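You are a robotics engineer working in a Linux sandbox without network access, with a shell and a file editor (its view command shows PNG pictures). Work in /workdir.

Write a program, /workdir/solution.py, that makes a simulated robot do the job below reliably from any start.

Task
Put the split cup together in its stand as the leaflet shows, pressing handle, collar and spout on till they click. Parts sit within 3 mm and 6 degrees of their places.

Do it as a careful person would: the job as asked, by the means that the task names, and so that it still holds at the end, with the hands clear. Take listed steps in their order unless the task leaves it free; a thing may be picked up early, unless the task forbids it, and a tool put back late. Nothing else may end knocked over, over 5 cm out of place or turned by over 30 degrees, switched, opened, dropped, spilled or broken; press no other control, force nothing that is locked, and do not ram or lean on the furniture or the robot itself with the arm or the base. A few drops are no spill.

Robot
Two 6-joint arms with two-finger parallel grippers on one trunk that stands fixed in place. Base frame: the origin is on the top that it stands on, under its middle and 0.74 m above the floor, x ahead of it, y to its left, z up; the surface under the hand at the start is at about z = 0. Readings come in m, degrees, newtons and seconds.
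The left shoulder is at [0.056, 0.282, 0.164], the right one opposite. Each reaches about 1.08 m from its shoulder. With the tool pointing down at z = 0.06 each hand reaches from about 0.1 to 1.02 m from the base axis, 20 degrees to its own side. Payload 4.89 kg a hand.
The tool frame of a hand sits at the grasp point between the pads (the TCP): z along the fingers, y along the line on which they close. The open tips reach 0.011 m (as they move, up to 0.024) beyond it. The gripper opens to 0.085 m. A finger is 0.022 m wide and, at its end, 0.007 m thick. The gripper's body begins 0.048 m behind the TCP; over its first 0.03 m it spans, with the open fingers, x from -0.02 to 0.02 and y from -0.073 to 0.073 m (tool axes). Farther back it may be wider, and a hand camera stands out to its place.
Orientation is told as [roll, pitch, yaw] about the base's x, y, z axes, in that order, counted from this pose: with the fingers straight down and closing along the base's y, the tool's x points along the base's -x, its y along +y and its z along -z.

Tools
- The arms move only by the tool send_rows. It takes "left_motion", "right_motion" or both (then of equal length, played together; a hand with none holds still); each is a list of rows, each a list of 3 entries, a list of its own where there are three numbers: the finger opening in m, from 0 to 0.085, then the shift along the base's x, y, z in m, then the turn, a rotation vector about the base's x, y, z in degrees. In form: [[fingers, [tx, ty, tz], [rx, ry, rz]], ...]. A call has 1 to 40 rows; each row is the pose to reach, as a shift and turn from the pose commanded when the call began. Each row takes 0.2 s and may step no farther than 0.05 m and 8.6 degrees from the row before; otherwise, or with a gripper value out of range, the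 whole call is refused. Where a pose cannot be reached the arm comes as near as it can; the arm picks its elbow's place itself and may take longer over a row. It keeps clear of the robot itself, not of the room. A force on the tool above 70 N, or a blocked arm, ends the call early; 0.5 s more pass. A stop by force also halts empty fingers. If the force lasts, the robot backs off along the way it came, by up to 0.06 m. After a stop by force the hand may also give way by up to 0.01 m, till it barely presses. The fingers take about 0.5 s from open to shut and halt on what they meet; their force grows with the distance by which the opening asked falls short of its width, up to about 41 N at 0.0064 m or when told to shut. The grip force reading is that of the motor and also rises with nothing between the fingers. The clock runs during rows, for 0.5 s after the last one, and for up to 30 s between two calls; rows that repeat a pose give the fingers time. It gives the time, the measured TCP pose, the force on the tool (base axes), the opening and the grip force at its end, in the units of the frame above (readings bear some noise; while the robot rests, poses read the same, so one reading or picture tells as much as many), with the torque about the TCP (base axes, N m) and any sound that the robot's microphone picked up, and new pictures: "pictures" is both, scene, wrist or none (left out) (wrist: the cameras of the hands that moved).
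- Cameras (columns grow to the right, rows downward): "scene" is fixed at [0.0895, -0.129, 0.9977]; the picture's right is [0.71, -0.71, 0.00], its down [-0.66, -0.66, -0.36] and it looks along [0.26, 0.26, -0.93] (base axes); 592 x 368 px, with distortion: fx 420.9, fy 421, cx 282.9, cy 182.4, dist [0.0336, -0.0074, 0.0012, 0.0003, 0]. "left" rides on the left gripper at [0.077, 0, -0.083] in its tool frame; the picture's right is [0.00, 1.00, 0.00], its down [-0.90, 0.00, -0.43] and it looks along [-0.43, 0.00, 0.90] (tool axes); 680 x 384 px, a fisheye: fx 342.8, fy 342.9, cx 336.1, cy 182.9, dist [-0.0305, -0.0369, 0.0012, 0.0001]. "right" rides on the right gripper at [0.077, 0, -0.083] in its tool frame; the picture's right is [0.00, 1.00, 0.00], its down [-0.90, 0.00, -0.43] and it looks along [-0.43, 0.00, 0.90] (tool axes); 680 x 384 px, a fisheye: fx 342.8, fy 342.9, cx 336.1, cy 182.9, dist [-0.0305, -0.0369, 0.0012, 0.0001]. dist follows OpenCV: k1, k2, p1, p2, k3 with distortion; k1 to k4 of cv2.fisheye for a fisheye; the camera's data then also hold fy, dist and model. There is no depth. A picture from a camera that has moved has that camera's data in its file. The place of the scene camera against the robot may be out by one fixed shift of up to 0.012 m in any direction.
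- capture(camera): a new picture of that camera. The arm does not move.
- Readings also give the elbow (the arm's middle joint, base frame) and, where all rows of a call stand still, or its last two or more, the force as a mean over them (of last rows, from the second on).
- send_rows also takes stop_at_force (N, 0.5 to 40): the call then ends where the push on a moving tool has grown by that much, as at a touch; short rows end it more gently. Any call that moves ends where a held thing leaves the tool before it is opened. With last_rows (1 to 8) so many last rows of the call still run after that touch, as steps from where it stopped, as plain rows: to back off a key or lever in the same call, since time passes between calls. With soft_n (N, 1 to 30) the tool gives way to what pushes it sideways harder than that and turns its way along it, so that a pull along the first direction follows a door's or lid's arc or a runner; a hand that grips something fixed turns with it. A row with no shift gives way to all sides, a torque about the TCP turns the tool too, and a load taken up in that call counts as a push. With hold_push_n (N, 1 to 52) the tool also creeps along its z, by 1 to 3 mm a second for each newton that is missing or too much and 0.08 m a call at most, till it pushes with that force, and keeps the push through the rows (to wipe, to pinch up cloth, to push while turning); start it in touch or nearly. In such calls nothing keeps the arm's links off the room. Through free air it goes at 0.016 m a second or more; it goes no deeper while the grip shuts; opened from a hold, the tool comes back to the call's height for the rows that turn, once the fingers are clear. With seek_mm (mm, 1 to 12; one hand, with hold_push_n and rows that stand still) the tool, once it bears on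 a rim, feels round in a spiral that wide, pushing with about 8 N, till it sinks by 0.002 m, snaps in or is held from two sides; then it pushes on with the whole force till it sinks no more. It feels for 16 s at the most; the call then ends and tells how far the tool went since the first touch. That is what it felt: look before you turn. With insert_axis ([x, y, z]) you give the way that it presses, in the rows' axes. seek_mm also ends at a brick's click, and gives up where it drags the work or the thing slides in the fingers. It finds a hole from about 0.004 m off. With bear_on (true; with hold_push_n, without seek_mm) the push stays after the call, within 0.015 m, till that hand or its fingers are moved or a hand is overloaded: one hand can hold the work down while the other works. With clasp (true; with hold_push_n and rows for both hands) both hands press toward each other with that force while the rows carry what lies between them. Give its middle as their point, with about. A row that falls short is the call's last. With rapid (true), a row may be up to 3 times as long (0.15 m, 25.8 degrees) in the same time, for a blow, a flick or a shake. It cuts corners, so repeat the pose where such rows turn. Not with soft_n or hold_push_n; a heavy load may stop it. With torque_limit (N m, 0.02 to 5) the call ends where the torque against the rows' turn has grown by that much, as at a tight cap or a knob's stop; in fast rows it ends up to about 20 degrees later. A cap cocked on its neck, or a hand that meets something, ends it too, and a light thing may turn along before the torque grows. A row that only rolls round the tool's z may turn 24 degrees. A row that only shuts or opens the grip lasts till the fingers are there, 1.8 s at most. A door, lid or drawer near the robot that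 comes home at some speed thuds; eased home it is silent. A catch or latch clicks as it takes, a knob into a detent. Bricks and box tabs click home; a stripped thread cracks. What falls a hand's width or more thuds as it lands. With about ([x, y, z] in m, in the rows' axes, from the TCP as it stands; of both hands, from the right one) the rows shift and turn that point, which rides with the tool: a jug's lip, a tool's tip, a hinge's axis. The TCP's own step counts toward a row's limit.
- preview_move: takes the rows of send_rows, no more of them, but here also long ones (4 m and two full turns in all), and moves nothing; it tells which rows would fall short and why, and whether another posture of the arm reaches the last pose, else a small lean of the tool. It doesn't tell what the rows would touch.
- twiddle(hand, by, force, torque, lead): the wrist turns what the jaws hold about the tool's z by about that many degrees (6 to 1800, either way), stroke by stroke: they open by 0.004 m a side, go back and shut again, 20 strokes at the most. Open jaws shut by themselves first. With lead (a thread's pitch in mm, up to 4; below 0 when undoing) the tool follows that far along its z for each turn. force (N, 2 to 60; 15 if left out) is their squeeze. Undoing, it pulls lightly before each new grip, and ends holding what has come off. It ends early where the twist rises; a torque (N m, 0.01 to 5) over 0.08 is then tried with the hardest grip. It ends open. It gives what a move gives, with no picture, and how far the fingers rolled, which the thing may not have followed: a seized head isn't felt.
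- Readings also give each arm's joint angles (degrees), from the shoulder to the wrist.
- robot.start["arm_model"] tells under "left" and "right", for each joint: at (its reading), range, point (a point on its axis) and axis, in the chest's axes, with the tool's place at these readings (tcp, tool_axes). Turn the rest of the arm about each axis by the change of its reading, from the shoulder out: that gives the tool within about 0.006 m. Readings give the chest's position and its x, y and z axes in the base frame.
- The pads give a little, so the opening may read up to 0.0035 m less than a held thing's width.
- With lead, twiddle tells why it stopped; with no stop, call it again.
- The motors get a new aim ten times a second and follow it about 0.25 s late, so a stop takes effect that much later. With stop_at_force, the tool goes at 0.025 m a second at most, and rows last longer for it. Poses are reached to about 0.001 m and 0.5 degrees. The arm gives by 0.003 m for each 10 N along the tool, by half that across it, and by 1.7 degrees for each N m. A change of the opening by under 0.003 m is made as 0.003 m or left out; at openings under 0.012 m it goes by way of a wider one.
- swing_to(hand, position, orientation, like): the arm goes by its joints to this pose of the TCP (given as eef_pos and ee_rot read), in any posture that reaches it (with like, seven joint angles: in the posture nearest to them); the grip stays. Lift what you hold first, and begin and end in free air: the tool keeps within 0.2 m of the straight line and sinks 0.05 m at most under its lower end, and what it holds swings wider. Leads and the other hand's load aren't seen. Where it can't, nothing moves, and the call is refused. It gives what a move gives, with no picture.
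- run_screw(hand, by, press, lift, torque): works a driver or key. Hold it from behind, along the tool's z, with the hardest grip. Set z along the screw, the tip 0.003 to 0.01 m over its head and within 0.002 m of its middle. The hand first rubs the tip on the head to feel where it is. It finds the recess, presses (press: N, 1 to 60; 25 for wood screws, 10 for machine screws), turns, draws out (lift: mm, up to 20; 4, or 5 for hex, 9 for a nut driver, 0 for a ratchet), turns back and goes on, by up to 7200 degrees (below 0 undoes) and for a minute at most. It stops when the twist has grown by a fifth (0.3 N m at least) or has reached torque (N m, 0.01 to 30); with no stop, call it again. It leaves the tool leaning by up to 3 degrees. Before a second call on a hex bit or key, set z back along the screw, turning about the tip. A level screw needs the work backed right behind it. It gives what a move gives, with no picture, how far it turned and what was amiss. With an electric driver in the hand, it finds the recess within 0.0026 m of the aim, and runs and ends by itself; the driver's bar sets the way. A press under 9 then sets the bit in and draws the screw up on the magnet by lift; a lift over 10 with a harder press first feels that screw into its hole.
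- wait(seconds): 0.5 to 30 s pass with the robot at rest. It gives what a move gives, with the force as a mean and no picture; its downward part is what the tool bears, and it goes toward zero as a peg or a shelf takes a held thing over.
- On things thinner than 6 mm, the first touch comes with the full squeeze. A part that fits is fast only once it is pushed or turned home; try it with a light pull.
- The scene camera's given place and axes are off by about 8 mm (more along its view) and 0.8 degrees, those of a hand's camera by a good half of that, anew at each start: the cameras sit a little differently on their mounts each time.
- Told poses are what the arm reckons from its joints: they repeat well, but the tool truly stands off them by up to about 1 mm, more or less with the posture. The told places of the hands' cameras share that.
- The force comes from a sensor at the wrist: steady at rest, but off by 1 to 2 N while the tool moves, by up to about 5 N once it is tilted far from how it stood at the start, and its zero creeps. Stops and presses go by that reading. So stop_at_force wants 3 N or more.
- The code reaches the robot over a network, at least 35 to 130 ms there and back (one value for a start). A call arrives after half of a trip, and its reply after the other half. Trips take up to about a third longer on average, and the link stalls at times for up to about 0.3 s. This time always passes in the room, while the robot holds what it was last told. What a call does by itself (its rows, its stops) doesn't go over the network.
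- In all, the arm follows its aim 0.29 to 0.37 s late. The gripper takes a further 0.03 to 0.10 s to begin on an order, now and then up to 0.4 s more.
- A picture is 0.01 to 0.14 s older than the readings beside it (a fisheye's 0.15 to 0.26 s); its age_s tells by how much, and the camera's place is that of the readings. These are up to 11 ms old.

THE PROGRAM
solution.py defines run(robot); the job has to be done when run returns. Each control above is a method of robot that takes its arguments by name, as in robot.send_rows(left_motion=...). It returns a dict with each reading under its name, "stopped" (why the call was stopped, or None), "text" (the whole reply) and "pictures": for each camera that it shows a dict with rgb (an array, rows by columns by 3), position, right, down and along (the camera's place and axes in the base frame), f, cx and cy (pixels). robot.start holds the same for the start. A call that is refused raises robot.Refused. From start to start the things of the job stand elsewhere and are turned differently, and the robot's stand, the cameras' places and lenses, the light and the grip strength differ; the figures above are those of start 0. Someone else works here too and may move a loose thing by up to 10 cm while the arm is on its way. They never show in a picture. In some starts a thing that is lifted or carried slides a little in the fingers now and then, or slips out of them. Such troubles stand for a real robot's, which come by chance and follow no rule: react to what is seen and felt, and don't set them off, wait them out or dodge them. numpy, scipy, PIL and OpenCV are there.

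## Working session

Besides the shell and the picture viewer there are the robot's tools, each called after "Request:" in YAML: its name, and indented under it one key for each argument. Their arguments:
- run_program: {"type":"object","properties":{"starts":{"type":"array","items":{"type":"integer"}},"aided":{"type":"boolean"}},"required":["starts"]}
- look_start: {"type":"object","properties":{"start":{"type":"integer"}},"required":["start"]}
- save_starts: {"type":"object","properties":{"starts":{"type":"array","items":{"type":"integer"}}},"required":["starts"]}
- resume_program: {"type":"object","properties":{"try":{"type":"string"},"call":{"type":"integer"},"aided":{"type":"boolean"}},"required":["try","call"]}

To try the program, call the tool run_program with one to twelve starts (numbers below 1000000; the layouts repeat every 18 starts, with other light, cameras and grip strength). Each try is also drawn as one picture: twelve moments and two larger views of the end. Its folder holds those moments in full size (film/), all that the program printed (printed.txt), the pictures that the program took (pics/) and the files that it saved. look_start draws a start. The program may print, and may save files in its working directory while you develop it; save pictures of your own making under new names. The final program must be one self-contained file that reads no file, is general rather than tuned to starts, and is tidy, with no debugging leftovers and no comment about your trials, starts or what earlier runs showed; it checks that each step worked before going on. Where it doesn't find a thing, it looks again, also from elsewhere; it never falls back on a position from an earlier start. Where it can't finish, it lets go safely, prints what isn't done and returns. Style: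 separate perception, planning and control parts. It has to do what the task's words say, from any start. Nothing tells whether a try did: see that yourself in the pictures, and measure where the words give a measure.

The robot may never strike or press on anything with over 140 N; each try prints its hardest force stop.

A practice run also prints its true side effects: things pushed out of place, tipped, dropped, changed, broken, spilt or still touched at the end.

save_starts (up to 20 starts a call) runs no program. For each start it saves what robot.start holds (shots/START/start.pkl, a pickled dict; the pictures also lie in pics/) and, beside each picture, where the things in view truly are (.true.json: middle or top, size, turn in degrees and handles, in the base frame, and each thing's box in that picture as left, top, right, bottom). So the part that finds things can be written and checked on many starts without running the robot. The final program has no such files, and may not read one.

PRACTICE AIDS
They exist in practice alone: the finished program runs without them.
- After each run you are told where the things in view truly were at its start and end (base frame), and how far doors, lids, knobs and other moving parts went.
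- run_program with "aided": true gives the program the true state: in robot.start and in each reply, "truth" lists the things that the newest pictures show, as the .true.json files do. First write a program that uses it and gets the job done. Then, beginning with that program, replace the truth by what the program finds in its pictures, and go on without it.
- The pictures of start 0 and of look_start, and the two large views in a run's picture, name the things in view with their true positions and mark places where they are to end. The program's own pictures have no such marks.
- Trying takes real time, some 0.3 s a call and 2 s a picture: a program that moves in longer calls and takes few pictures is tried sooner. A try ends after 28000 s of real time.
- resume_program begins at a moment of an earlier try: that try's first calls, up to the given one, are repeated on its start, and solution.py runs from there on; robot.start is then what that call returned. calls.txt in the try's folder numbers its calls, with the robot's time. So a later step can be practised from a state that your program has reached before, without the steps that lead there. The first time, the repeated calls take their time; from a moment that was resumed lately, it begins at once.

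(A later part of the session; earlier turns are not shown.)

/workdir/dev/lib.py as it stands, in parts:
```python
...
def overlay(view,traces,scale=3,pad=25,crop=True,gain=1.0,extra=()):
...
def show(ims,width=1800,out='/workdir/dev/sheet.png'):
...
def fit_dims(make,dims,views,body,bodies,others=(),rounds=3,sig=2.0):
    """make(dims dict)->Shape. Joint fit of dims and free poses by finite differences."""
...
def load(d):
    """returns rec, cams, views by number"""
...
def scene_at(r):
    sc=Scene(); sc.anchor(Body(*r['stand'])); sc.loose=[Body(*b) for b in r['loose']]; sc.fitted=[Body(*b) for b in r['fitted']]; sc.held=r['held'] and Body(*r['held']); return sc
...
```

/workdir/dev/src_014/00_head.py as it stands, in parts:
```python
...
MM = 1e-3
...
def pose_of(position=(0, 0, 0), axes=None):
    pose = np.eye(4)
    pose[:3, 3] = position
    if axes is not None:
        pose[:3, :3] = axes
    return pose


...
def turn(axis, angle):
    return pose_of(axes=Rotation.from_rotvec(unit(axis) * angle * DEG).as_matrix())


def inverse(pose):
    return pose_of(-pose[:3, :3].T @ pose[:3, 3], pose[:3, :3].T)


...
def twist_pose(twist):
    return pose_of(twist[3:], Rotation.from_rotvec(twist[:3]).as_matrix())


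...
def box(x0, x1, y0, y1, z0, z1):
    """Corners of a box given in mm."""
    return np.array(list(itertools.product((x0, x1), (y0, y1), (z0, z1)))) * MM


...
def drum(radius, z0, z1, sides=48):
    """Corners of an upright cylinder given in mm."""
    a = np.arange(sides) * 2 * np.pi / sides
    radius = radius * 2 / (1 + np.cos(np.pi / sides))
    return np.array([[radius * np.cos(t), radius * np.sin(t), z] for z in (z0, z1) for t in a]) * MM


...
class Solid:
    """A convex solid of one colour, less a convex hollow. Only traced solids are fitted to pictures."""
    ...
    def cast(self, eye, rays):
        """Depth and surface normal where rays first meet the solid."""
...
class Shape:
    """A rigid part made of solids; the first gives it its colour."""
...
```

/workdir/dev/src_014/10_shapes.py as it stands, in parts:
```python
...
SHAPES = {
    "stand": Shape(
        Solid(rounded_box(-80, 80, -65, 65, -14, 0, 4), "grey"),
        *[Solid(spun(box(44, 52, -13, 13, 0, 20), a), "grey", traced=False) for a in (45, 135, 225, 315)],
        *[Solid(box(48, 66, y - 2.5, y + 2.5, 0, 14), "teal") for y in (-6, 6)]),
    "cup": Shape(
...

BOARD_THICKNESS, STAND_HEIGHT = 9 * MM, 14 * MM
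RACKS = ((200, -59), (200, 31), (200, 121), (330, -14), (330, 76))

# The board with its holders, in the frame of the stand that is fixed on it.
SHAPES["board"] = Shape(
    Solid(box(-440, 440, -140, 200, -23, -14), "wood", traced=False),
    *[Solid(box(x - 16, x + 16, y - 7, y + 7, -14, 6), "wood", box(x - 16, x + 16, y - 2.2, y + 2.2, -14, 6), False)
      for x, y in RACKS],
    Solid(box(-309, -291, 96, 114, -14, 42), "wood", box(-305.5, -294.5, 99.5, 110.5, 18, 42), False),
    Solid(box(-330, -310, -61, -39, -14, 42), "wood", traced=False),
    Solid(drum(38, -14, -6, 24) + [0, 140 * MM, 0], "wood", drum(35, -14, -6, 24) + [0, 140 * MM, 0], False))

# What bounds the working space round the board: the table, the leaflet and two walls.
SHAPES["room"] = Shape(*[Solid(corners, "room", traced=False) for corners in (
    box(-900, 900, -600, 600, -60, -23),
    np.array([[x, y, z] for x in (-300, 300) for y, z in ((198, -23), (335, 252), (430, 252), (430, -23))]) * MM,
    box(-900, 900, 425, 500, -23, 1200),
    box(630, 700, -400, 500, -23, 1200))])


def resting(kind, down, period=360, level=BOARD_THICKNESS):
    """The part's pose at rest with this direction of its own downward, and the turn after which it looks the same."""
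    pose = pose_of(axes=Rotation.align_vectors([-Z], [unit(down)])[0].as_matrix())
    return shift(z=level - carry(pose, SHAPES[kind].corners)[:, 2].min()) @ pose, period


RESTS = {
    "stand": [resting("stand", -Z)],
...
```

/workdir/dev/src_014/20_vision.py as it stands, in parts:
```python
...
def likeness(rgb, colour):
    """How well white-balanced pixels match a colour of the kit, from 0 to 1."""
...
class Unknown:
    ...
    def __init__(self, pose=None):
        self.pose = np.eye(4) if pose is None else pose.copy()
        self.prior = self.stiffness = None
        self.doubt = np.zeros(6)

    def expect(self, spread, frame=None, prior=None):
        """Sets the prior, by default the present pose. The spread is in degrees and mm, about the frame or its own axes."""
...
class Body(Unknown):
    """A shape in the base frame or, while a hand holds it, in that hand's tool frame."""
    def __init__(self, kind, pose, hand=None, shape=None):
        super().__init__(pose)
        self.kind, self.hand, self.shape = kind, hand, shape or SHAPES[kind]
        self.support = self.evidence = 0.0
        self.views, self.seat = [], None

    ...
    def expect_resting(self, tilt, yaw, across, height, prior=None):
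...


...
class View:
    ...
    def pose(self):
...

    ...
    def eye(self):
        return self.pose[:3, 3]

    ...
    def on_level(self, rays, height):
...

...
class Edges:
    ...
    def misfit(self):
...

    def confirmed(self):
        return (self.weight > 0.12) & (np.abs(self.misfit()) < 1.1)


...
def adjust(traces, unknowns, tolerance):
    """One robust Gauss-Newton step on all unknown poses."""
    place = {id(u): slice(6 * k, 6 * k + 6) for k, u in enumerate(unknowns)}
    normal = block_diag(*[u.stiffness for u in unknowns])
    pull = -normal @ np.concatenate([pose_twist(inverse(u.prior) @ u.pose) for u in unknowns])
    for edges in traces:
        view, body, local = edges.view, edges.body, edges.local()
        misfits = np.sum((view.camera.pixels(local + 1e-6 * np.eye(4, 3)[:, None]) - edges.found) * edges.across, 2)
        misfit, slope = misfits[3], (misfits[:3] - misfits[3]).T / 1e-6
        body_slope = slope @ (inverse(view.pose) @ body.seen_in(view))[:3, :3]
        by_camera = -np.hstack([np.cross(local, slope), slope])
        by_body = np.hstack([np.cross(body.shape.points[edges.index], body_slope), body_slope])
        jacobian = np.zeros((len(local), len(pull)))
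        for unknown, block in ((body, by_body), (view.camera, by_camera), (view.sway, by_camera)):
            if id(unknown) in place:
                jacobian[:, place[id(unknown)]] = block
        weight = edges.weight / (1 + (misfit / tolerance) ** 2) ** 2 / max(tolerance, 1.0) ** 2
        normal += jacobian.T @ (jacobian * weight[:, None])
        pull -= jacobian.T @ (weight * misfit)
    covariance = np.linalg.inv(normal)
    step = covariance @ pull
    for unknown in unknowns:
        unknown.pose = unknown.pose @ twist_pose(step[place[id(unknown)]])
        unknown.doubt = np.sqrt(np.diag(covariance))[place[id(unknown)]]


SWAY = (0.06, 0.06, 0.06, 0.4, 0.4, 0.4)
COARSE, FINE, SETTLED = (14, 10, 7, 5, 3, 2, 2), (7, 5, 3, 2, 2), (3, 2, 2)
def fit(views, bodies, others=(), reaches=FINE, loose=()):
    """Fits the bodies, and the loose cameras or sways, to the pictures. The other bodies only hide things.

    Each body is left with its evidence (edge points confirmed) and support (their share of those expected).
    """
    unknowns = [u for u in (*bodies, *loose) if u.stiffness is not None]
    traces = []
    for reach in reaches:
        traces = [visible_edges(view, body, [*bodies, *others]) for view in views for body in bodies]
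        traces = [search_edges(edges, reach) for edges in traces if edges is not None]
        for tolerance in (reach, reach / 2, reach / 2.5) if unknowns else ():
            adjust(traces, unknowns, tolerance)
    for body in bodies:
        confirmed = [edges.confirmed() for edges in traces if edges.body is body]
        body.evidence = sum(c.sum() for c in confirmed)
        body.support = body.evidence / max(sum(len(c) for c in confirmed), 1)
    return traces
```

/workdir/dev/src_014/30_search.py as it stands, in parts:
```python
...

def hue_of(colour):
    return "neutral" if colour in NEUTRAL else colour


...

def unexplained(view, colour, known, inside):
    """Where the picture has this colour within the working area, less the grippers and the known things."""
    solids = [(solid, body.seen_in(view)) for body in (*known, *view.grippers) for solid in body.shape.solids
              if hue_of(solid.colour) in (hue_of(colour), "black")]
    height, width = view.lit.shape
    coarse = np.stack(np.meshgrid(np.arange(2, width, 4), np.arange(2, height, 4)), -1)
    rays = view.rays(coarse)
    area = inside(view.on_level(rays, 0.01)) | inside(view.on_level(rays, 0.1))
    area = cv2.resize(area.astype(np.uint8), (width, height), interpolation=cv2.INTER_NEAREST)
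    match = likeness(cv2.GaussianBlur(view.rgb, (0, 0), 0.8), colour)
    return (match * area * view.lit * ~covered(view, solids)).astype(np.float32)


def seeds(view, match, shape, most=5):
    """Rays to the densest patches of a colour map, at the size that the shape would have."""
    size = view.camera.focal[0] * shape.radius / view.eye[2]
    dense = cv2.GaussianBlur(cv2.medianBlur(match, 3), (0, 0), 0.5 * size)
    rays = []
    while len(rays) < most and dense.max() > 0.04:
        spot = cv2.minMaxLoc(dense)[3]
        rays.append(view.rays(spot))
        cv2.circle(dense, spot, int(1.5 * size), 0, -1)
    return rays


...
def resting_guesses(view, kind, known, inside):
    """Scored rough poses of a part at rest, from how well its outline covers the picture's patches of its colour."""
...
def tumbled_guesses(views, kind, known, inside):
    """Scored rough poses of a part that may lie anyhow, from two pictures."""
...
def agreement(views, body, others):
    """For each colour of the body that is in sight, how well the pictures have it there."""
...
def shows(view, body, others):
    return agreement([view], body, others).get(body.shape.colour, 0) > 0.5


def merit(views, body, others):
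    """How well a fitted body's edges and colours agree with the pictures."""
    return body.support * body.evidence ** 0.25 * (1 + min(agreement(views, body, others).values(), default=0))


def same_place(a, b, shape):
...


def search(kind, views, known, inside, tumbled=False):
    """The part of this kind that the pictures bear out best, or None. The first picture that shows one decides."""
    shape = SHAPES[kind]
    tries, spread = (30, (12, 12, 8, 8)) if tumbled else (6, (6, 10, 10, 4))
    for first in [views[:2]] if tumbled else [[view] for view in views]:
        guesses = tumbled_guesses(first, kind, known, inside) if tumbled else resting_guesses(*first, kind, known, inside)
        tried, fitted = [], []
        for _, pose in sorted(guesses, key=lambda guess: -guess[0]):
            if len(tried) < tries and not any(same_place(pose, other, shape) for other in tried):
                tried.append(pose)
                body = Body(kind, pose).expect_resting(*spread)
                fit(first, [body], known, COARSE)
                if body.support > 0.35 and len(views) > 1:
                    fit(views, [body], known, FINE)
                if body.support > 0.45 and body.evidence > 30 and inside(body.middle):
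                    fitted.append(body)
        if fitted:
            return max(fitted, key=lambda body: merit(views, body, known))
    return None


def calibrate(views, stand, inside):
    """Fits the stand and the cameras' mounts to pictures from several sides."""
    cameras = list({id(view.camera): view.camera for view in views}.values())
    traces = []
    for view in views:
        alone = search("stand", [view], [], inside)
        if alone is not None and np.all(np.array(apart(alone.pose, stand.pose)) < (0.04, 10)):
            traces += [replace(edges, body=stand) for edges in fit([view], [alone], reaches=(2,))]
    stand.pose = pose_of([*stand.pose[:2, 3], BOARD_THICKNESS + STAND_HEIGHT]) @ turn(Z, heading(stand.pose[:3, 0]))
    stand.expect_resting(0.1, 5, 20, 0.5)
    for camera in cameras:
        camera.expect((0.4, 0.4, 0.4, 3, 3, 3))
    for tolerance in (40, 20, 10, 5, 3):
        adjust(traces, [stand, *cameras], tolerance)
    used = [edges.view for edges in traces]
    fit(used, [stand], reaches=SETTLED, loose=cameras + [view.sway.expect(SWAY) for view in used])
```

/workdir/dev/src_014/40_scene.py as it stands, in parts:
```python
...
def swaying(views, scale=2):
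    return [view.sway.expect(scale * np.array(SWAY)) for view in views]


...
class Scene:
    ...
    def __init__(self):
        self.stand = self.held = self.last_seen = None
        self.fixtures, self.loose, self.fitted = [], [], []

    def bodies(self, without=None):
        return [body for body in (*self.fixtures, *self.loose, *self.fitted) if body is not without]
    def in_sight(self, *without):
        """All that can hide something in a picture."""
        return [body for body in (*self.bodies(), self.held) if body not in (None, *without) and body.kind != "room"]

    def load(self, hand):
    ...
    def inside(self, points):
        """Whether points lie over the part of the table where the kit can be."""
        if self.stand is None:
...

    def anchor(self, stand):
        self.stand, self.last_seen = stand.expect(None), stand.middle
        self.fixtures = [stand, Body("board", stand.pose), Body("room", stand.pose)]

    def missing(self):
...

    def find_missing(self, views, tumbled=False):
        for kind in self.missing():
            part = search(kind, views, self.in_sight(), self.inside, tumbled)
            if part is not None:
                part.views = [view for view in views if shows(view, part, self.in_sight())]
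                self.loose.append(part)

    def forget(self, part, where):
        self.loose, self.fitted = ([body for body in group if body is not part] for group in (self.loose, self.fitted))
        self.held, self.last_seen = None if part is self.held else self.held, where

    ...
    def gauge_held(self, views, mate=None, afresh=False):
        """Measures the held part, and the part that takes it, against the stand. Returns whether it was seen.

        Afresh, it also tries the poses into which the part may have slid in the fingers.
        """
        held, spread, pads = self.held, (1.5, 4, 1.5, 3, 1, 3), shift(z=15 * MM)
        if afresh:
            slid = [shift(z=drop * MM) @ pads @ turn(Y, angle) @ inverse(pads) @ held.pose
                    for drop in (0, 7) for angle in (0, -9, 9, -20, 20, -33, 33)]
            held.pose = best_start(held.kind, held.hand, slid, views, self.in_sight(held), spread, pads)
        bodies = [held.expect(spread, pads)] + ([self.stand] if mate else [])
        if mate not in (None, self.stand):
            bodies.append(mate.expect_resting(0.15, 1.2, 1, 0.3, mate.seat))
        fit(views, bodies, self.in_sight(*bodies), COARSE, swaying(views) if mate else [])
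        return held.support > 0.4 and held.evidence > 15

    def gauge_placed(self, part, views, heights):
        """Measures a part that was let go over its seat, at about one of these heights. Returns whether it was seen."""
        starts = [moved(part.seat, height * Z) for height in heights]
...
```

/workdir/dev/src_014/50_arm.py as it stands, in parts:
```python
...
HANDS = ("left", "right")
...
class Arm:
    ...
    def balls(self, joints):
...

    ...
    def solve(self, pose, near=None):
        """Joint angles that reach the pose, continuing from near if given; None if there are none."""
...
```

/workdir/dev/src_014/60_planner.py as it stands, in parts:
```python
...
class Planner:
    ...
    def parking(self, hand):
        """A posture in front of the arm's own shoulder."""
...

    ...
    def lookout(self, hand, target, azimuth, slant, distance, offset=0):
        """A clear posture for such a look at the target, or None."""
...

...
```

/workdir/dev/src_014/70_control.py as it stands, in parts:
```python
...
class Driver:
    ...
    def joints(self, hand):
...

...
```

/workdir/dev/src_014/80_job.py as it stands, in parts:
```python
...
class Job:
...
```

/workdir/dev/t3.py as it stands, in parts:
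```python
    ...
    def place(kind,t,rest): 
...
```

```bash
cd /workdir && python3 - <<'E'
import re
p='src/10_shapes.py'; s=open(p).read()
a=s.index('BOARD_THICKNESS, STAND_HEIGHT'); b=s.index('def resting(')
s=s[:a]+'''BOARD_THICKNESS, STAND_HEIGHT = 9 * MM, 14 * MM
RACKS = ((200, -60), (200, 30), (200, 120), (330, -15), (330, 75))

# The board with its holders, in the frame of the stand that is fixed on it.
SHAPES["board"] = Shape(
    Solid(box(-440, 440, -140, 200, -23, -14), "wood", traced=False),
    *[Solid(box(x - 22, x + 22, y - 10, y + 10, -14, 1), "wood", box(x - 22, x + 22, y - 2.2, y + 2.2, -14, 1), False)
      for x, y in RACKS],
    Solid(box(-309, -291, 96, 114, -14, 42), "wood", box(-305.5, -294.5, 99.5, 110.5, 18, 42), False),
    Solid(box(-352, -336, -50, -30, -14, 42), "wood", traced=False),
    Solid(drum(42, -14, -6, 24) + 140 * MM * Y, "wood", drum(35, -14, -6, 24) + 140 * MM * Y, False))

# What bounds the working space round the board: the table, the leaflet, two walls and a sill.
SHAPES["room"] = Shape(*[Solid(corners, "room", traced=False) for corners in (
    box(-900, 900, -600, 600, -60, -23),
    np.array([[x, y, z] for x in (-300, 300) for y, z in ((198, -23), (335, 252), (430, 252), (430, -23))]) * MM,
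    box(-900, 900, 400, 500, -23, 1200),
    box(605, 700, -600, 500, -23, 1200),
    box(-900, -265, 330, 430, 85, 140))])

# The bracket and pole that carry the scene camera, in the base frame.
SHAPES["mast"] = Shape(*[Solid(corners, "room", traced=False) for corners in (
    box(-130, 75, -55, 55, 0, 140),
    np.vstack([box(-20, 20, -20, 20, 117, 118), box(-180, -140, -20, 20, 699, 700)]))])


'''+s[b:]
open(p,'w').write(s)
E
cat > dev/m.py <<'E'
exec(open('/workdir/dev/lib.py').read())
st=pickle.load(open('shots/0/start.pkl','rb'))
class R: start=st
J=Job(R)
for x,y in ((0.31, 0.22), (0.36, 0.08), (0.45, 0.3), (0.22, 0.1),(0.42,0.2),(0.26,0.1)):
    for side,h in ((1,'left'),(-1,'right')):
        j=J.planner.lookout(h,np.array([x,side*y,0]),0,0,0.42)
        if j is None: print(x,y,h,None); continue
        A=J.driver.arms[h]; b=A.balls(j); k=A.link>0
        print(x,y,h,j.round(0),'ymin %.3f xmax %.3f'%((b[k,1]-A.radii[k]).min(),(b[k,0]+A.radii[k]).max()))
for n in range(18):
    st=pickle.load(open(f'shots/{n}/start.pkl','rb')); R.start=st; J=Job(R); A=J.driver.arms['right']; b=A.balls(J.driver.joints('right')); k=A.link>0
    print(n,'start ymin %.3f'%(b[k,1]-A.radii[k]).min(),st['left_eef_pos'],st['right_eef_pos'])
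for h in HANDS: print(J.planner.parking(h), J.driver.arms[h].low, J.driver.arms[h].high, J.driver.arms[h].points[0])
E
python3 dev/m.py
```

```text
0.31 0.22 left [  9.  -9. 101.  66.  86.   9.] ymin 0.135 xmax 0.508
0.31 0.22 right [  9.  -9. 101.  66.  86.   9.] ymin -0.500 xmax 0.508
0.36 0.08 left [24.  7. 85. 69. 80. 22.] ymin -0.005 xmax 0.558
0.36 0.08 right [24.  7. 85. 69. 80. 22.] ymin -0.500 xmax 0.558
0.45 0.3 left [-1.  6. 86. 66. 91. -1.] ymin 0.170 xmax 0.648
0.45 0.3 right [-2.  6. 86. 66. 91. -1.] ymin -0.508 xmax 0.648
0.22 0.1 left [ 29.  -9. 101.  69.  78.  27.] ymin 0.015 xmax 0.418
0.22 0.1 right [ 29.  -9. 101.  69.  78.  27.] ymin -0.515 xmax 0.418
0.42 0.2 left [10.  6. 86. 67. 86.  9.] ymin 0.115 xmax 0.618
0.42 0.2 right [10.  6. 86. 67. 86.  9.] ymin -0.500 xmax 0.618
0.26 0.1 left [27. -5. 98. 69. 79. 25.] ymin 0.015 xmax 0.458
0.26 0.1 right [27. -5. 98. 69. 79. 24.] ymin -0.500 xmax 0.458
0 start ymin -0.500 [0.5869, 0.2704, 0.27] [0.5188, -0.2137, 0.3236]
1 start ymin -0.500 [0.4935, 0.2668, 0.2708] [0.5438, -0.137, 0.3311]
2 start ymin -0.500 [0.5441, 0.1365, 0.3139] [0.5004, -0.2539, 0.2932]
3 start ymin -0.500 [0.5385, 0.1579, 0.3311] [0.5392, -0.2903, 0.3015]
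4 start ymin -0.500 [0.5848, 0.2828, 0.3016] [0.6285, -0.2253, 0.2711]
5 start ymin -0.500 [0.4869, 0.2791, 0.3315] [0.5437, -0.1377, 0.3503]
6 start ymin -0.500 [0.5005, 0.2534, 0.3042] [0.5288, -0.1879, 0.2906]
7 start ymin -0.584 [0.5554, 0.0804, 0.3158] [0.4859, -0.4113, 0.3307]
8 start ymin -0.500 [0.5742, 0.3505, 0.3068] [0.5465, -0.1269, 0.2608]
9 start ymin -0.500 [0.5347, 0.1701, 0.2684] [0.5075, -0.2403, 0.2798]
10 start ymin -0.500 [0.5901, 0.1971, 0.2839] [0.5961, -0.1747, 0.3371]
11 start ymin -0.500 [0.5605, 0.3174, 0.3332] [0.5412, -0.1476, 0.3529]
12 start ymin -0.500 [0.5269, 0.1922, 0.3246] [0.5589, -0.2484, 0.2786]
13 start ymin -0.500 [0.5473, 0.3329, 0.3212] [0.513, -0.2814, 0.2721]
14 start ymin -0.500 [0.5434, 0.1389, 0.3276] [0.5119, -0.2291, 0.2745]
15 start ymin -0.500 [0.5881, 0.3799, 0.2699] [0.5133, -0.2818, 0.2699]
16 start ymin -0.500 [0.5169, 0.2952, 0.3337] [0.537, -0.1621, 0.3342]
17 start ymin -0.500 [0.5355, 0.1676, 0.3482] [0.5123, -0.2279, 0.3466]
[  0.0667 -17.4748 115.8842  98.4068  89.9958   0.0693] [-165.  -90.    7.  -61. -165. -170.] [165. 107. 159. 268. 165. 170.] [0.0601 0.4201 0.1639]
[  0.068  -17.482  115.8749  98.3932  89.9998   0.0599] [-165.  -90.    7.  -61. -165. -170.] [165. 107. 159. 268. 165. 170.] [ 0.0601 -0.4199  0.1639]
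```

```bash
cd /workdir && python3 - <<'E'
p='src/20_vision.py'; s=open(p).read()
s=s.replace('''        self.support = self.evidence = 0.0
''','''        self.support = self.evidence = self.fidelity = 0.0
''')
s=s.replace('''    def confirmed(self):
        return (self.weight > 0.12) & (np.abs(self.misfit()) < 1.1)
''','''    def misses(self):
        """By how many pixels each point misses an edge in the picture."""
        return np.where(self.weight > 0.12, np.abs(self.misfit()), np.inf)
''')
s=s.replace('''    Each body is left with its evidence (edge points confirmed) and support (their share of those expected).
''','''    Each body is left with its evidence (edge points confirmed), its support (their share of those expected)
    and its fidelity (the like share, counting each point by how closely it fits).
''')
s=s.replace('''        confirmed = [edges.confirmed() for edges in traces if edges.body is body]
        body.evidence = sum(c.sum() for c in confirmed)
        body.support = body.evidence / max(sum(len(c) for c in confirmed), 1)
''','''        misses = np.concatenate([[np.inf], *[edges.misses() for edges in traces if edges.body is body]])
        body.evidence = np.sum(misses < 1.1)
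        body.support, body.fidelity = body.evidence / len(misses), np.mean(np.exp(-misses ** 2))
''')
s=s.replace('''        self.prior = self.stiffness = None
        self.doubt = np.zeros(6)
''','''        self.prior = self.stiffness = None
''')
s=s.replace('''    covariance = np.linalg.inv(normal)
    step = covariance @ pull
    for unknown in unknowns:
        unknown.pose = unknown.pose @ twist_pose(step[place[id(unknown)]])
        unknown.doubt = np.sqrt(np.diag(covariance))[place[id(unknown)]]
''','''    step = np.linalg.solve(normal, pull)
    for unknown in unknowns:
        unknown.pose = unknown.pose @ twist_pose(step[place[id(unknown)]])
''')
open(p,'w').write(s)
E
grep -n "doubt\|confirmed" src/*.py dev/tail.py dev/lib.py
cat > dev/m.py <<'E'
exec(open('/workdir/dev/lib.py').read())
def twin(kind):
    m=pose_of(SHAPES[kind].middle); return m@(turn(X,180) if kind=='collar' else turn(Y,90))@inverse(m)
def closeness(body,views,others,mode):
    tot=n=0
    if mode==0:
        t=Body(body.kind,body.pose,body.hand).expect_resting(2,2,2,2); fit(views,[t],others,FINE); return t.fidelity
    t0=Body(body.kind,body.pose,body.hand).expect_resting(2,2,2,2); fit(views,[t0],others,FINE)
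    for v in views:
        t=Body(body.kind,t0.pose,body.hand).expect_resting(.5,.5,1,1); fit([v],[t],others,SETTLED); tot+=t.fidelity*t.evidence/max(t.support,1e-3); n+=t.evidence/max(t.support,1e-3)
    return tot/max(n,1)
for n in (38,39,42,43,45,46,48,37):
    rec,cams,V=load(f'runs/014_start{n}')
    r=[r for k,r in rec if k=='plan'][0]; sc=scene_at(r); out=[]
    for b in sc.loose:
        if b.kind in('collar','long divider','medium divider'):
            o=sc.in_sight(b); vs=[V[k] for k in range(8) if shows(V[k],b,o)][:3]
            out.append(b.kind[:3]+' '+' '.join('%.2f/%.2f'%(closeness(b,vs,o,m),closeness(Body(b.kind,b.pose@twin(b.kind)),vs,o,m)) for m in (0,1)))
    print(n,' | '.join(out)); out=[]; seen=set()
    for k,r in rec:
        if k=='gauge_held' and r['held'][0] in('collar','long divider','medium divider'):
            sc=scene_at(r); key=(sc.held.kind,len(sc.fitted),sc.held.hand)
            if key in seen: continue
            seen.add(key); b=sc.held; vs=[V[a[1]] for a in r['args'][0]]; o=sc.in_sight(b); sc.gauge_held(vs,None,True)
            out.append(b.kind[:3]+' '+' '.join('%.2f/%.2f'%(closeness(b,vs,o,m),closeness(Body(b.kind,b.pose@twin(b.kind),b.hand),vs,o,m)) for m in (0,1)))
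    print('  held',' | '.join(out))
E
time python3 dev/m.py
```

```text
src/20_vision.py:274:    Each body is left with its evidence (edge points confirmed), its support (their share of those expected)
38 col 0.73/0.36 0.77/0.37 | lon 0.54/0.53 0.53/0.53 | med 0.85/0.78 0.87/0.81 | med 0.82/0.76 0.87/0.81
  held lon 0.63/0.50 0.64/0.56 | med 0.50/0.48 0.52/0.49 | med 0.62/0.57 0.63/0.59 | col 0.51/0.27 0.59/0.31
39 col 0.72/0.40 0.75/0.40 | lon 0.61/0.63 0.60/0.62 | med 0.85/0.79 0.87/0.83 | med 0.84/0.76 0.88/0.80
  held lon 0.70/0.48 0.69/0.49 | med 0.63/0.54 0.62/0.56 | med 0.73/0.63 0.73/0.63 | col 0.46/0.27 0.57/0.31
42 col 0.74/0.40 0.73/0.40 | lon 0.66/0.65 0.65/0.64 | med 0.70/0.67 0.71/0.70 | med 0.74/0.66 0.76/0.70
  held lon 0.65/0.49 0.65/0.51 | med 0.58/0.44 0.59/0.47 | med 0.82/0.82 0.84/0.85 | med 0.42/0.50 0.42/0.53
43 col 0.77/0.36 0.80/0.39 | lon 0.68/0.60 0.68/0.61 | med 0.82/0.77 0.87/0.83 | med 0.68/0.68 0.67/0.66
  held lon 0.64/0.42 0.65/0.42 | med 0.51/0.42 0.52/0.41 | med 0.65/0.48 0.66/0.49 | col 0.51/0.26 0.61/0.31
45 col 0.70/0.34 0.73/0.38 | lon 0.53/0.54 0.54/0.54 | med 0.75/0.68 0.76/0.70 | med 0.83/0.76 0.84/0.77
  held lon 0.68/0.51 0.69/0.55 | med 0.58/0.50 0.56/0.51 | med 0.63/0.55 0.64/0.56 | col 0.48/0.24 0.57/0.30
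46 col 0.74/0.35 0.74/0.36 | lon 0.50/0.50 0.55/0.55 | med 0.76/0.71 0.79/0.75 | med 0.82/0.76 0.85/0.78
  held lon 0.63/0.47 0.63/0.49 | med 0.52/0.42 0.51/0.44 | med 0.66/0.53 0.66/0.53 | col 0.44/0.26 0.54/0.30
48 col 0.74/0.40 0.74/0.41 | lon 0.69/0.67 0.71/0.68 | med 0.86/0.82 0.87/0.85 | med 0.93/0.87 0.94/0.88
  held lon 0.68/0.50 0.68/0.52 | med 0.53/0.48 0.54/0.49 | med 0.75/0.64 0.74/0.67 | col 0.60/0.32 0.61/0.34
37 col 0.70/0.43 0.71/0.43 | lon 0.77/0.75 0.77/0.75 | med 0.72/0.72 0.73/0.72 | med 0.84/0.75 0.84/0.79
  held lon 0.71/0.43 0.70/0.46 | med 0.57/0.50 0.58/0.53 | med 0.69/0.57 0.70/0.59
real	2m2.343s
user	2m0.675s
sys	0m1.786s
```

```bash
cd /workdir && cat > dev/m.py <<'E'
exec(open('/workdir/dev/lib.py').read())
ims=[]
for n in (38,39,43,45):
    rec,cams,V=load(f'runs/014_start{n}'); seen=set()
    print([ (t['name'],t['size']) for t in V[1].truth if 'divider' in t['name']])
    for k,r in rec:
        if k=='gauge_held' and 'divider' in r['held'][0]:
            sc=scene_at(r); key=(sc.held.kind)
            if key in seen: continue
            seen.add(key); b=sc.held; vs=[V[a[1]] for a in r['args'][0]]; o=sc.in_sight(b); sc.gauge_held(vs,None,True)
            col=b.shape.colour
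            tr=fit_dims(lambda d:Shape(Solid(box(-d['L']/2,d['L']/2,-d['T']/2,d['T']/2,0,d['H']),col)),dict(L=2*b.shape.high[0]/MM,H=75.,T=3.),vs,b.expect_resting(2,2,2,2),[b],o)
            if n==38: ims+=[overlay(v,tr,3) for v in vs]
show(ims)
E
python3 dev/m.py 2>&1 | grep -v rpy
```

```text
[('long divider', [0.078, 0.003, 0.075]), ('medium divider', [0.073, 0.003, 0.075]), ('medium divider', [0.073, 0.003, 0.075]), ('short divider', [0.056, 0.003, 0.075]), ('short divider', [0.056, 0.003, 0.075])]
   L=77.69(0.39), H=74.51(0.55), T=3.18(0.17)
   L=72.84(0.52), H=74.51(0.67), T=3.06(0.21)
   L=55.82(0.45), H=74.91(0.82), T=3.06(0.23)
[('long divider', [0.078, 0.003, 0.075]), ('medium divider', [0.073, 0.003, 0.075]), ('medium divider', [0.073, 0.003, 0.075]), ('short divider', [0.056, 0.003, 0.075]), ('short divider', [0.056, 0.003, 0.075])]
   L=78.27(0.47), H=74.63(0.55), T=3.05(0.12)
   L=72.58(0.50), H=74.78(0.78), T=3.10(0.14)
   L=55.96(0.51), H=74.66(0.71), T=3.13(0.17)
[('long divider', [0.078, 0.003, 0.075]), ('medium divider', [0.073, 0.003, 0.075]), ('medium divider', [0.073, 0.003, 0.075]), ('short divider', [0.056, 0.003, 0.075]), ('short divider', [0.056, 0.003, 0.075])]
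   L=77.97(0.32), H=74.58(0.53), T=3.09(0.14)
   L=72.63(0.38), H=74.49(0.72), T=3.10(0.17)
   L=55.87(0.40), H=74.70(0.92), T=3.16(0.20)
[('long divider', [0.078, 0.003, 0.075]), ('medium divider', [0.073, 0.003, 0.075]), ('medium divider', [0.073, 0.003, 0.075]), ('short divider', [0.056, 0.003, 0.075]), ('short divider', [0.056, 0.003, 0.075])]
   L=77.44(0.43), H=74.00(0.58), T=2.98(0.12)
   L=72.60(0.75), H=74.93(0.77), T=2.99(0.17)
   L=55.61(0.55), H=73.93(0.80), T=3.24(0.24)
```

View /workdir/dev/sheet.png

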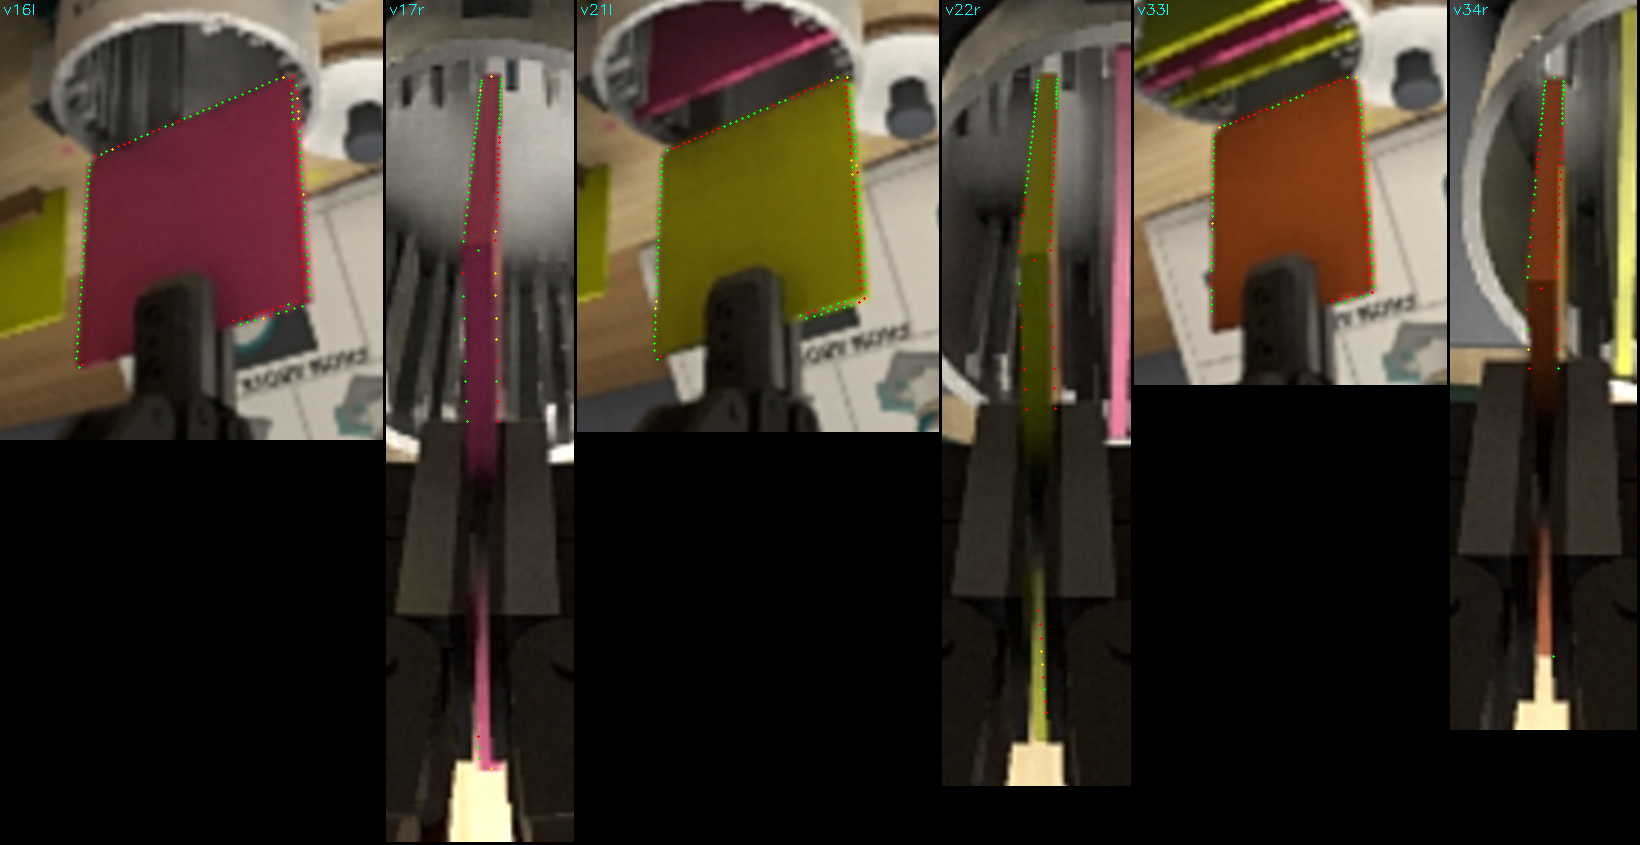

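View /workdir/runs/014_start37/film.png

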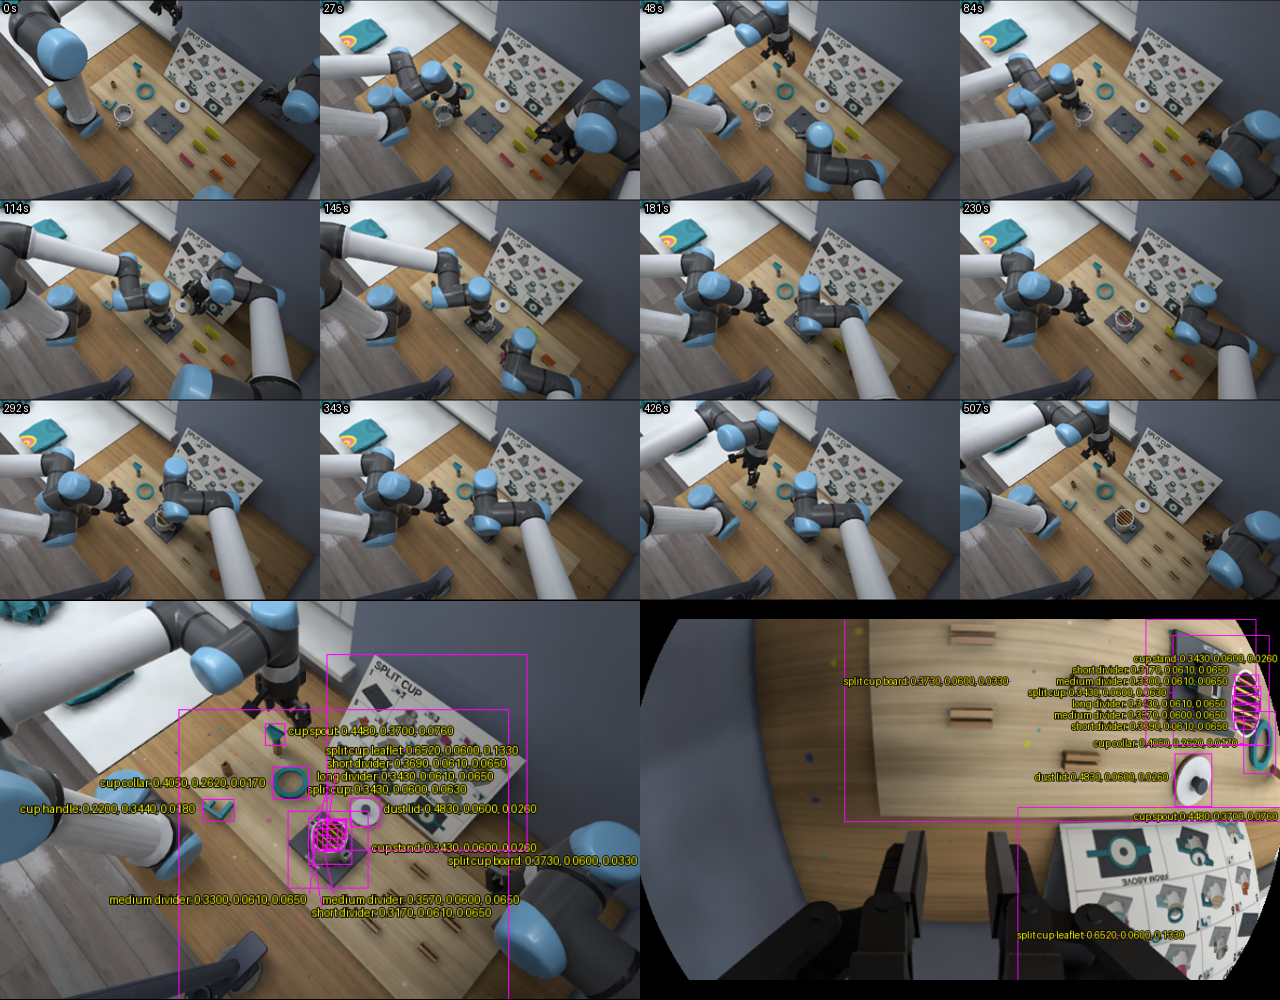

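```bash
cd /workdir && python3 - <<'E'
p='src/30_search.py'; s=open(p).read()
a=s.index('def hue_of'); b=s.index('def seeds(')
s=s[:a]+'''def unexplained(view, colour, known, inside):
    """Where the picture has this colour within the working area, less the grippers and the known things."""
    height, width = view.lit.shape
    rays = view.rays(np.stack(np.meshgrid(np.arange(1, width, 3), np.arange(1, height, 3)), -1))
    expected = view.cast(rays.reshape(-1, 3), [*known, *view.grippers])[2].reshape(rays.shape[:2])

    def mask(cells):
        cells = cv2.dilate(cells.astype(np.uint8), np.ones((3, 3), np.uint8))
        return np.kron(cells, np.ones((3, 3), np.uint8))[:height, :width] > 0

    area = mask(inside(view.on_level(rays, 0.01)) | inside(view.on_level(rays, 0.1)))
    explained = mask(np.isin(expected, (colour, "black")))
    if colour == "white":
        brightness = view.rgb[..., 1]
        explained |= mask(expected == "grey") & (brightness < 0.8 * np.median(brightness[view.lit > 0]))
    match = likeness(cv2.GaussianBlur(view.rgb, (0, 0), 0.8), colour)
    return (match * area * view.lit * ~explained).astype(np.float32)


'''+s[b:]
s=s.replace('''    return agreement([view], body, others).get(body.shape.colour, 0) > 0.5
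''','''    return agreement([view], body, others).get(body.shape.colour, 0) > 0.3
''')
s=s.replace('return body.support * body.evidence ** 0.25','return body.fidelity * body.evidence ** 0.25')
a=s.index('def search('); b=s.index('def calibrate(')
s=s[:a]+'''def borne_out(kind, guesses, first, views, known, spread, tries):
    """Fits the best guesses to the pictures that gave them and then to all. Yields the parts that stand up to it."""
    tried = []
    for _, pose in sorted(guesses, key=lambda guess: -guess[0]):
        if len(tried) < tries and not any(same_place(pose, other, SHAPES[kind]) for other in tried):
            tried.append(pose)
            body = Body(kind, pose).expect_resting(*spread)
            fit(first, [body], known, COARSE)
            if body.support > 0.35 and len(views) > len(first):
                fit(views, [body], known, FINE)
            if body.support > 0.45 and body.evidence > 30 and any(shows(view, body, known) for view in first):
                yield body


def look_alike(kind):
    """A turn of the part that leaves it looking much the same though it would no longer fit, or None."""
    spin = {"collar": turn(X, 180), "long divider": turn(Y, 90), "medium divider": turn(Y, 90)}.get(kind)
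    middle = pose_of(SHAPES[kind].middle)
    return None if spin is None else middle @ spin @ inverse(middle)


def likelier_pose(body, views, others):
    """The body's pose or, if the pictures fit that clearly better, its look-alike."""
    spin = look_alike(body.kind)
    if spin is None:
        return body.pose
    trials = [Body(body.kind, pose, body.hand).expect_resting(2, 2, 2, 2) for pose in (body.pose, body.pose @ spin)]
    for trial in trials:
        fit(views, [trial], others, FINE)
    return trials[1].pose if trials[1].fidelity > trials[0].fidelity + 0.025 else body.pose


def search(kind, views, known, inside, mislaid=False, hints=()):
    """The part of this kind that the pictures bear out best, or None.

    A part is taken to be at rest, unless it is mislaid: then it may lie anyhow, or at one of the hinted poses.
    """
    found, sightings = [], 0
    for view in views:
        if sightings < 2 or mislaid:
            bodies = list(borne_out(kind, resting_guesses(view, kind, known, inside), [view], views, known, (6, 10, 10, 4), 6))
            found, sightings = found + bodies, sightings + bool(bodies)
    if mislaid:
        found += borne_out(kind, [(1, pose) for pose in hints], views, views, known, (3, 3, 2, 4), len(hints))
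        plainest = sorted(views, key=lambda view: -unexplained(view, SHAPES[kind].colour, known, inside).sum())
        for pair in itertools.combinations(plainest, 2):
            found += borne_out(kind, tumbled_guesses(pair, kind, known, inside), pair, views, known, (12, 12, 8, 8), 30)
            if any(body.support > 0.6 for body in found):
                break
    best = max((body for body in found if inside(body.middle)), key=lambda body: merit(views, body, known), default=None)
    if best is not None and mislaid:
        best.pose = likelier_pose(best, views, known)
    return best


'''+s[b:]
open(p,'w').write(s)

p='src/40_scene.py'; s=open(p).read()
s=s.replace('''    return [view.sway.expect(scale * np.array(SWAY)) for view in views]
''','''    return [view.sway.expect(scale * np.array(SWAY), prior=np.eye(4)) for view in views]
''')
s=s.replace('''        self.stand = self.held = self.last_seen = None
        self.fixtures, self.loose, self.fitted = [], [], []
''','''        self.stand = self.held = self.last_seen = None
        self.fixtures, self.loose, self.fitted = [Body("mast", np.eye(4))], [], []
        self.fallen = set()
''')
s=s.replace('''        return [body for body in (*self.bodies(), self.held) if body not in (None, *without) and body.kind != "room"]
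''','''        bodies = [body for body in (*self.bodies(), self.held) if body not in (None, *without)]
        return [body for body in bodies if body.shape.colour != "room"]
''')
s=s.replace('''        self.fixtures = [stand, Body("board", stand.pose), Body("room", stand.pose)]
''','''        self.fixtures[1:] = [stand, Body("board", stand.pose), Body("room", stand.pose)]
''')
a=s.index('    def find_missing'); b=s.index('    def forget')
s=s[:a]+'''    def find(self, kind, views, **options):
        """Adds a part of this kind to the loose ones, if the pictures show one that isn't known yet."""
        part = search(kind, views, self.in_sight(), self.inside, **options)
        if part is not None:
            part.views = [view for view in views if shows(view, part, self.in_sight())]
            self.loose.append(part)

'''+s[b:]
s=s.replace('''        fit(views, bodies, self.in_sight(*bodies), COARSE, swaying(views) if mate else [])
        return held.support > 0.4 and held.evidence > 15
''','''        fit(views, bodies, self.in_sight(*bodies), COARSE, swaying(views) if mate else [])
        if afresh and held.kind in self.fallen:
            held.pose = likelier_pose(held, views, self.in_sight(held))
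        return held.support > 0.4 and held.evidence > 15
''')
open(p,'w').write(s)
E
grep -n "blocked" runs/014_start4[017]/log.txt | cut -c1-420 | head -5
```

```text
runs/014_start40/log.txt:12:  #25 t=49.2 r n=3 g=85 d=[-0.8 -1.   0. ] r=3  -> [230.8 -26.5 169.7] F [-0.5, 0.0, -1.0] gap 85.0/0.1 the right forearm leant on something, up to 76 N | hardest press of base, trunk or arm so far: 74 N | stops so far: 1 | stopped in row 3 (right hand): the arm was blocked (forearm on something outside)
runs/014_start40/log.txt:13:MISHAP stopped in row 3 (right hand): the arm was blocked (forearm on something outside); the commanded pose is now the measured one
runs/014_start41/log.txt:11:  #24 t=47.8 r n=22 g=85 d=[-11.4 -74.7 -45.1] r=119  -> [231.6 -29.2 167.7] F [0.7, -0.6, -1.0] gap 85.3/0.1 the right forearm leant on something, up to 74 N | hardest press of base, trunk or arm so far: 71 N | stops so far: 1 | stopped in row 22 (right hand): the arm was blocked (forearm on something outside)
runs/014_start41/log.txt:12:MISHAP stopped in row 22 (right hand): the arm was blocked (forearm on something outside); the commanded pose is now the measured one
runs/014_start47/log.txt:11:  #24 t=48.3 r n=22 g=85 d=[-11.6 -74.7 -45.1] r=118  -> [232.  -40.7 169.6] F [-0.4, 0.0, -0.1] gap 85.2/0.0 the right forearm leant on something, up to 77 N | hardest press of base, trunk or arm so far: 74 N | stops so far: 1 | stopped in row 22 (right hand): the arm was blocked
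```

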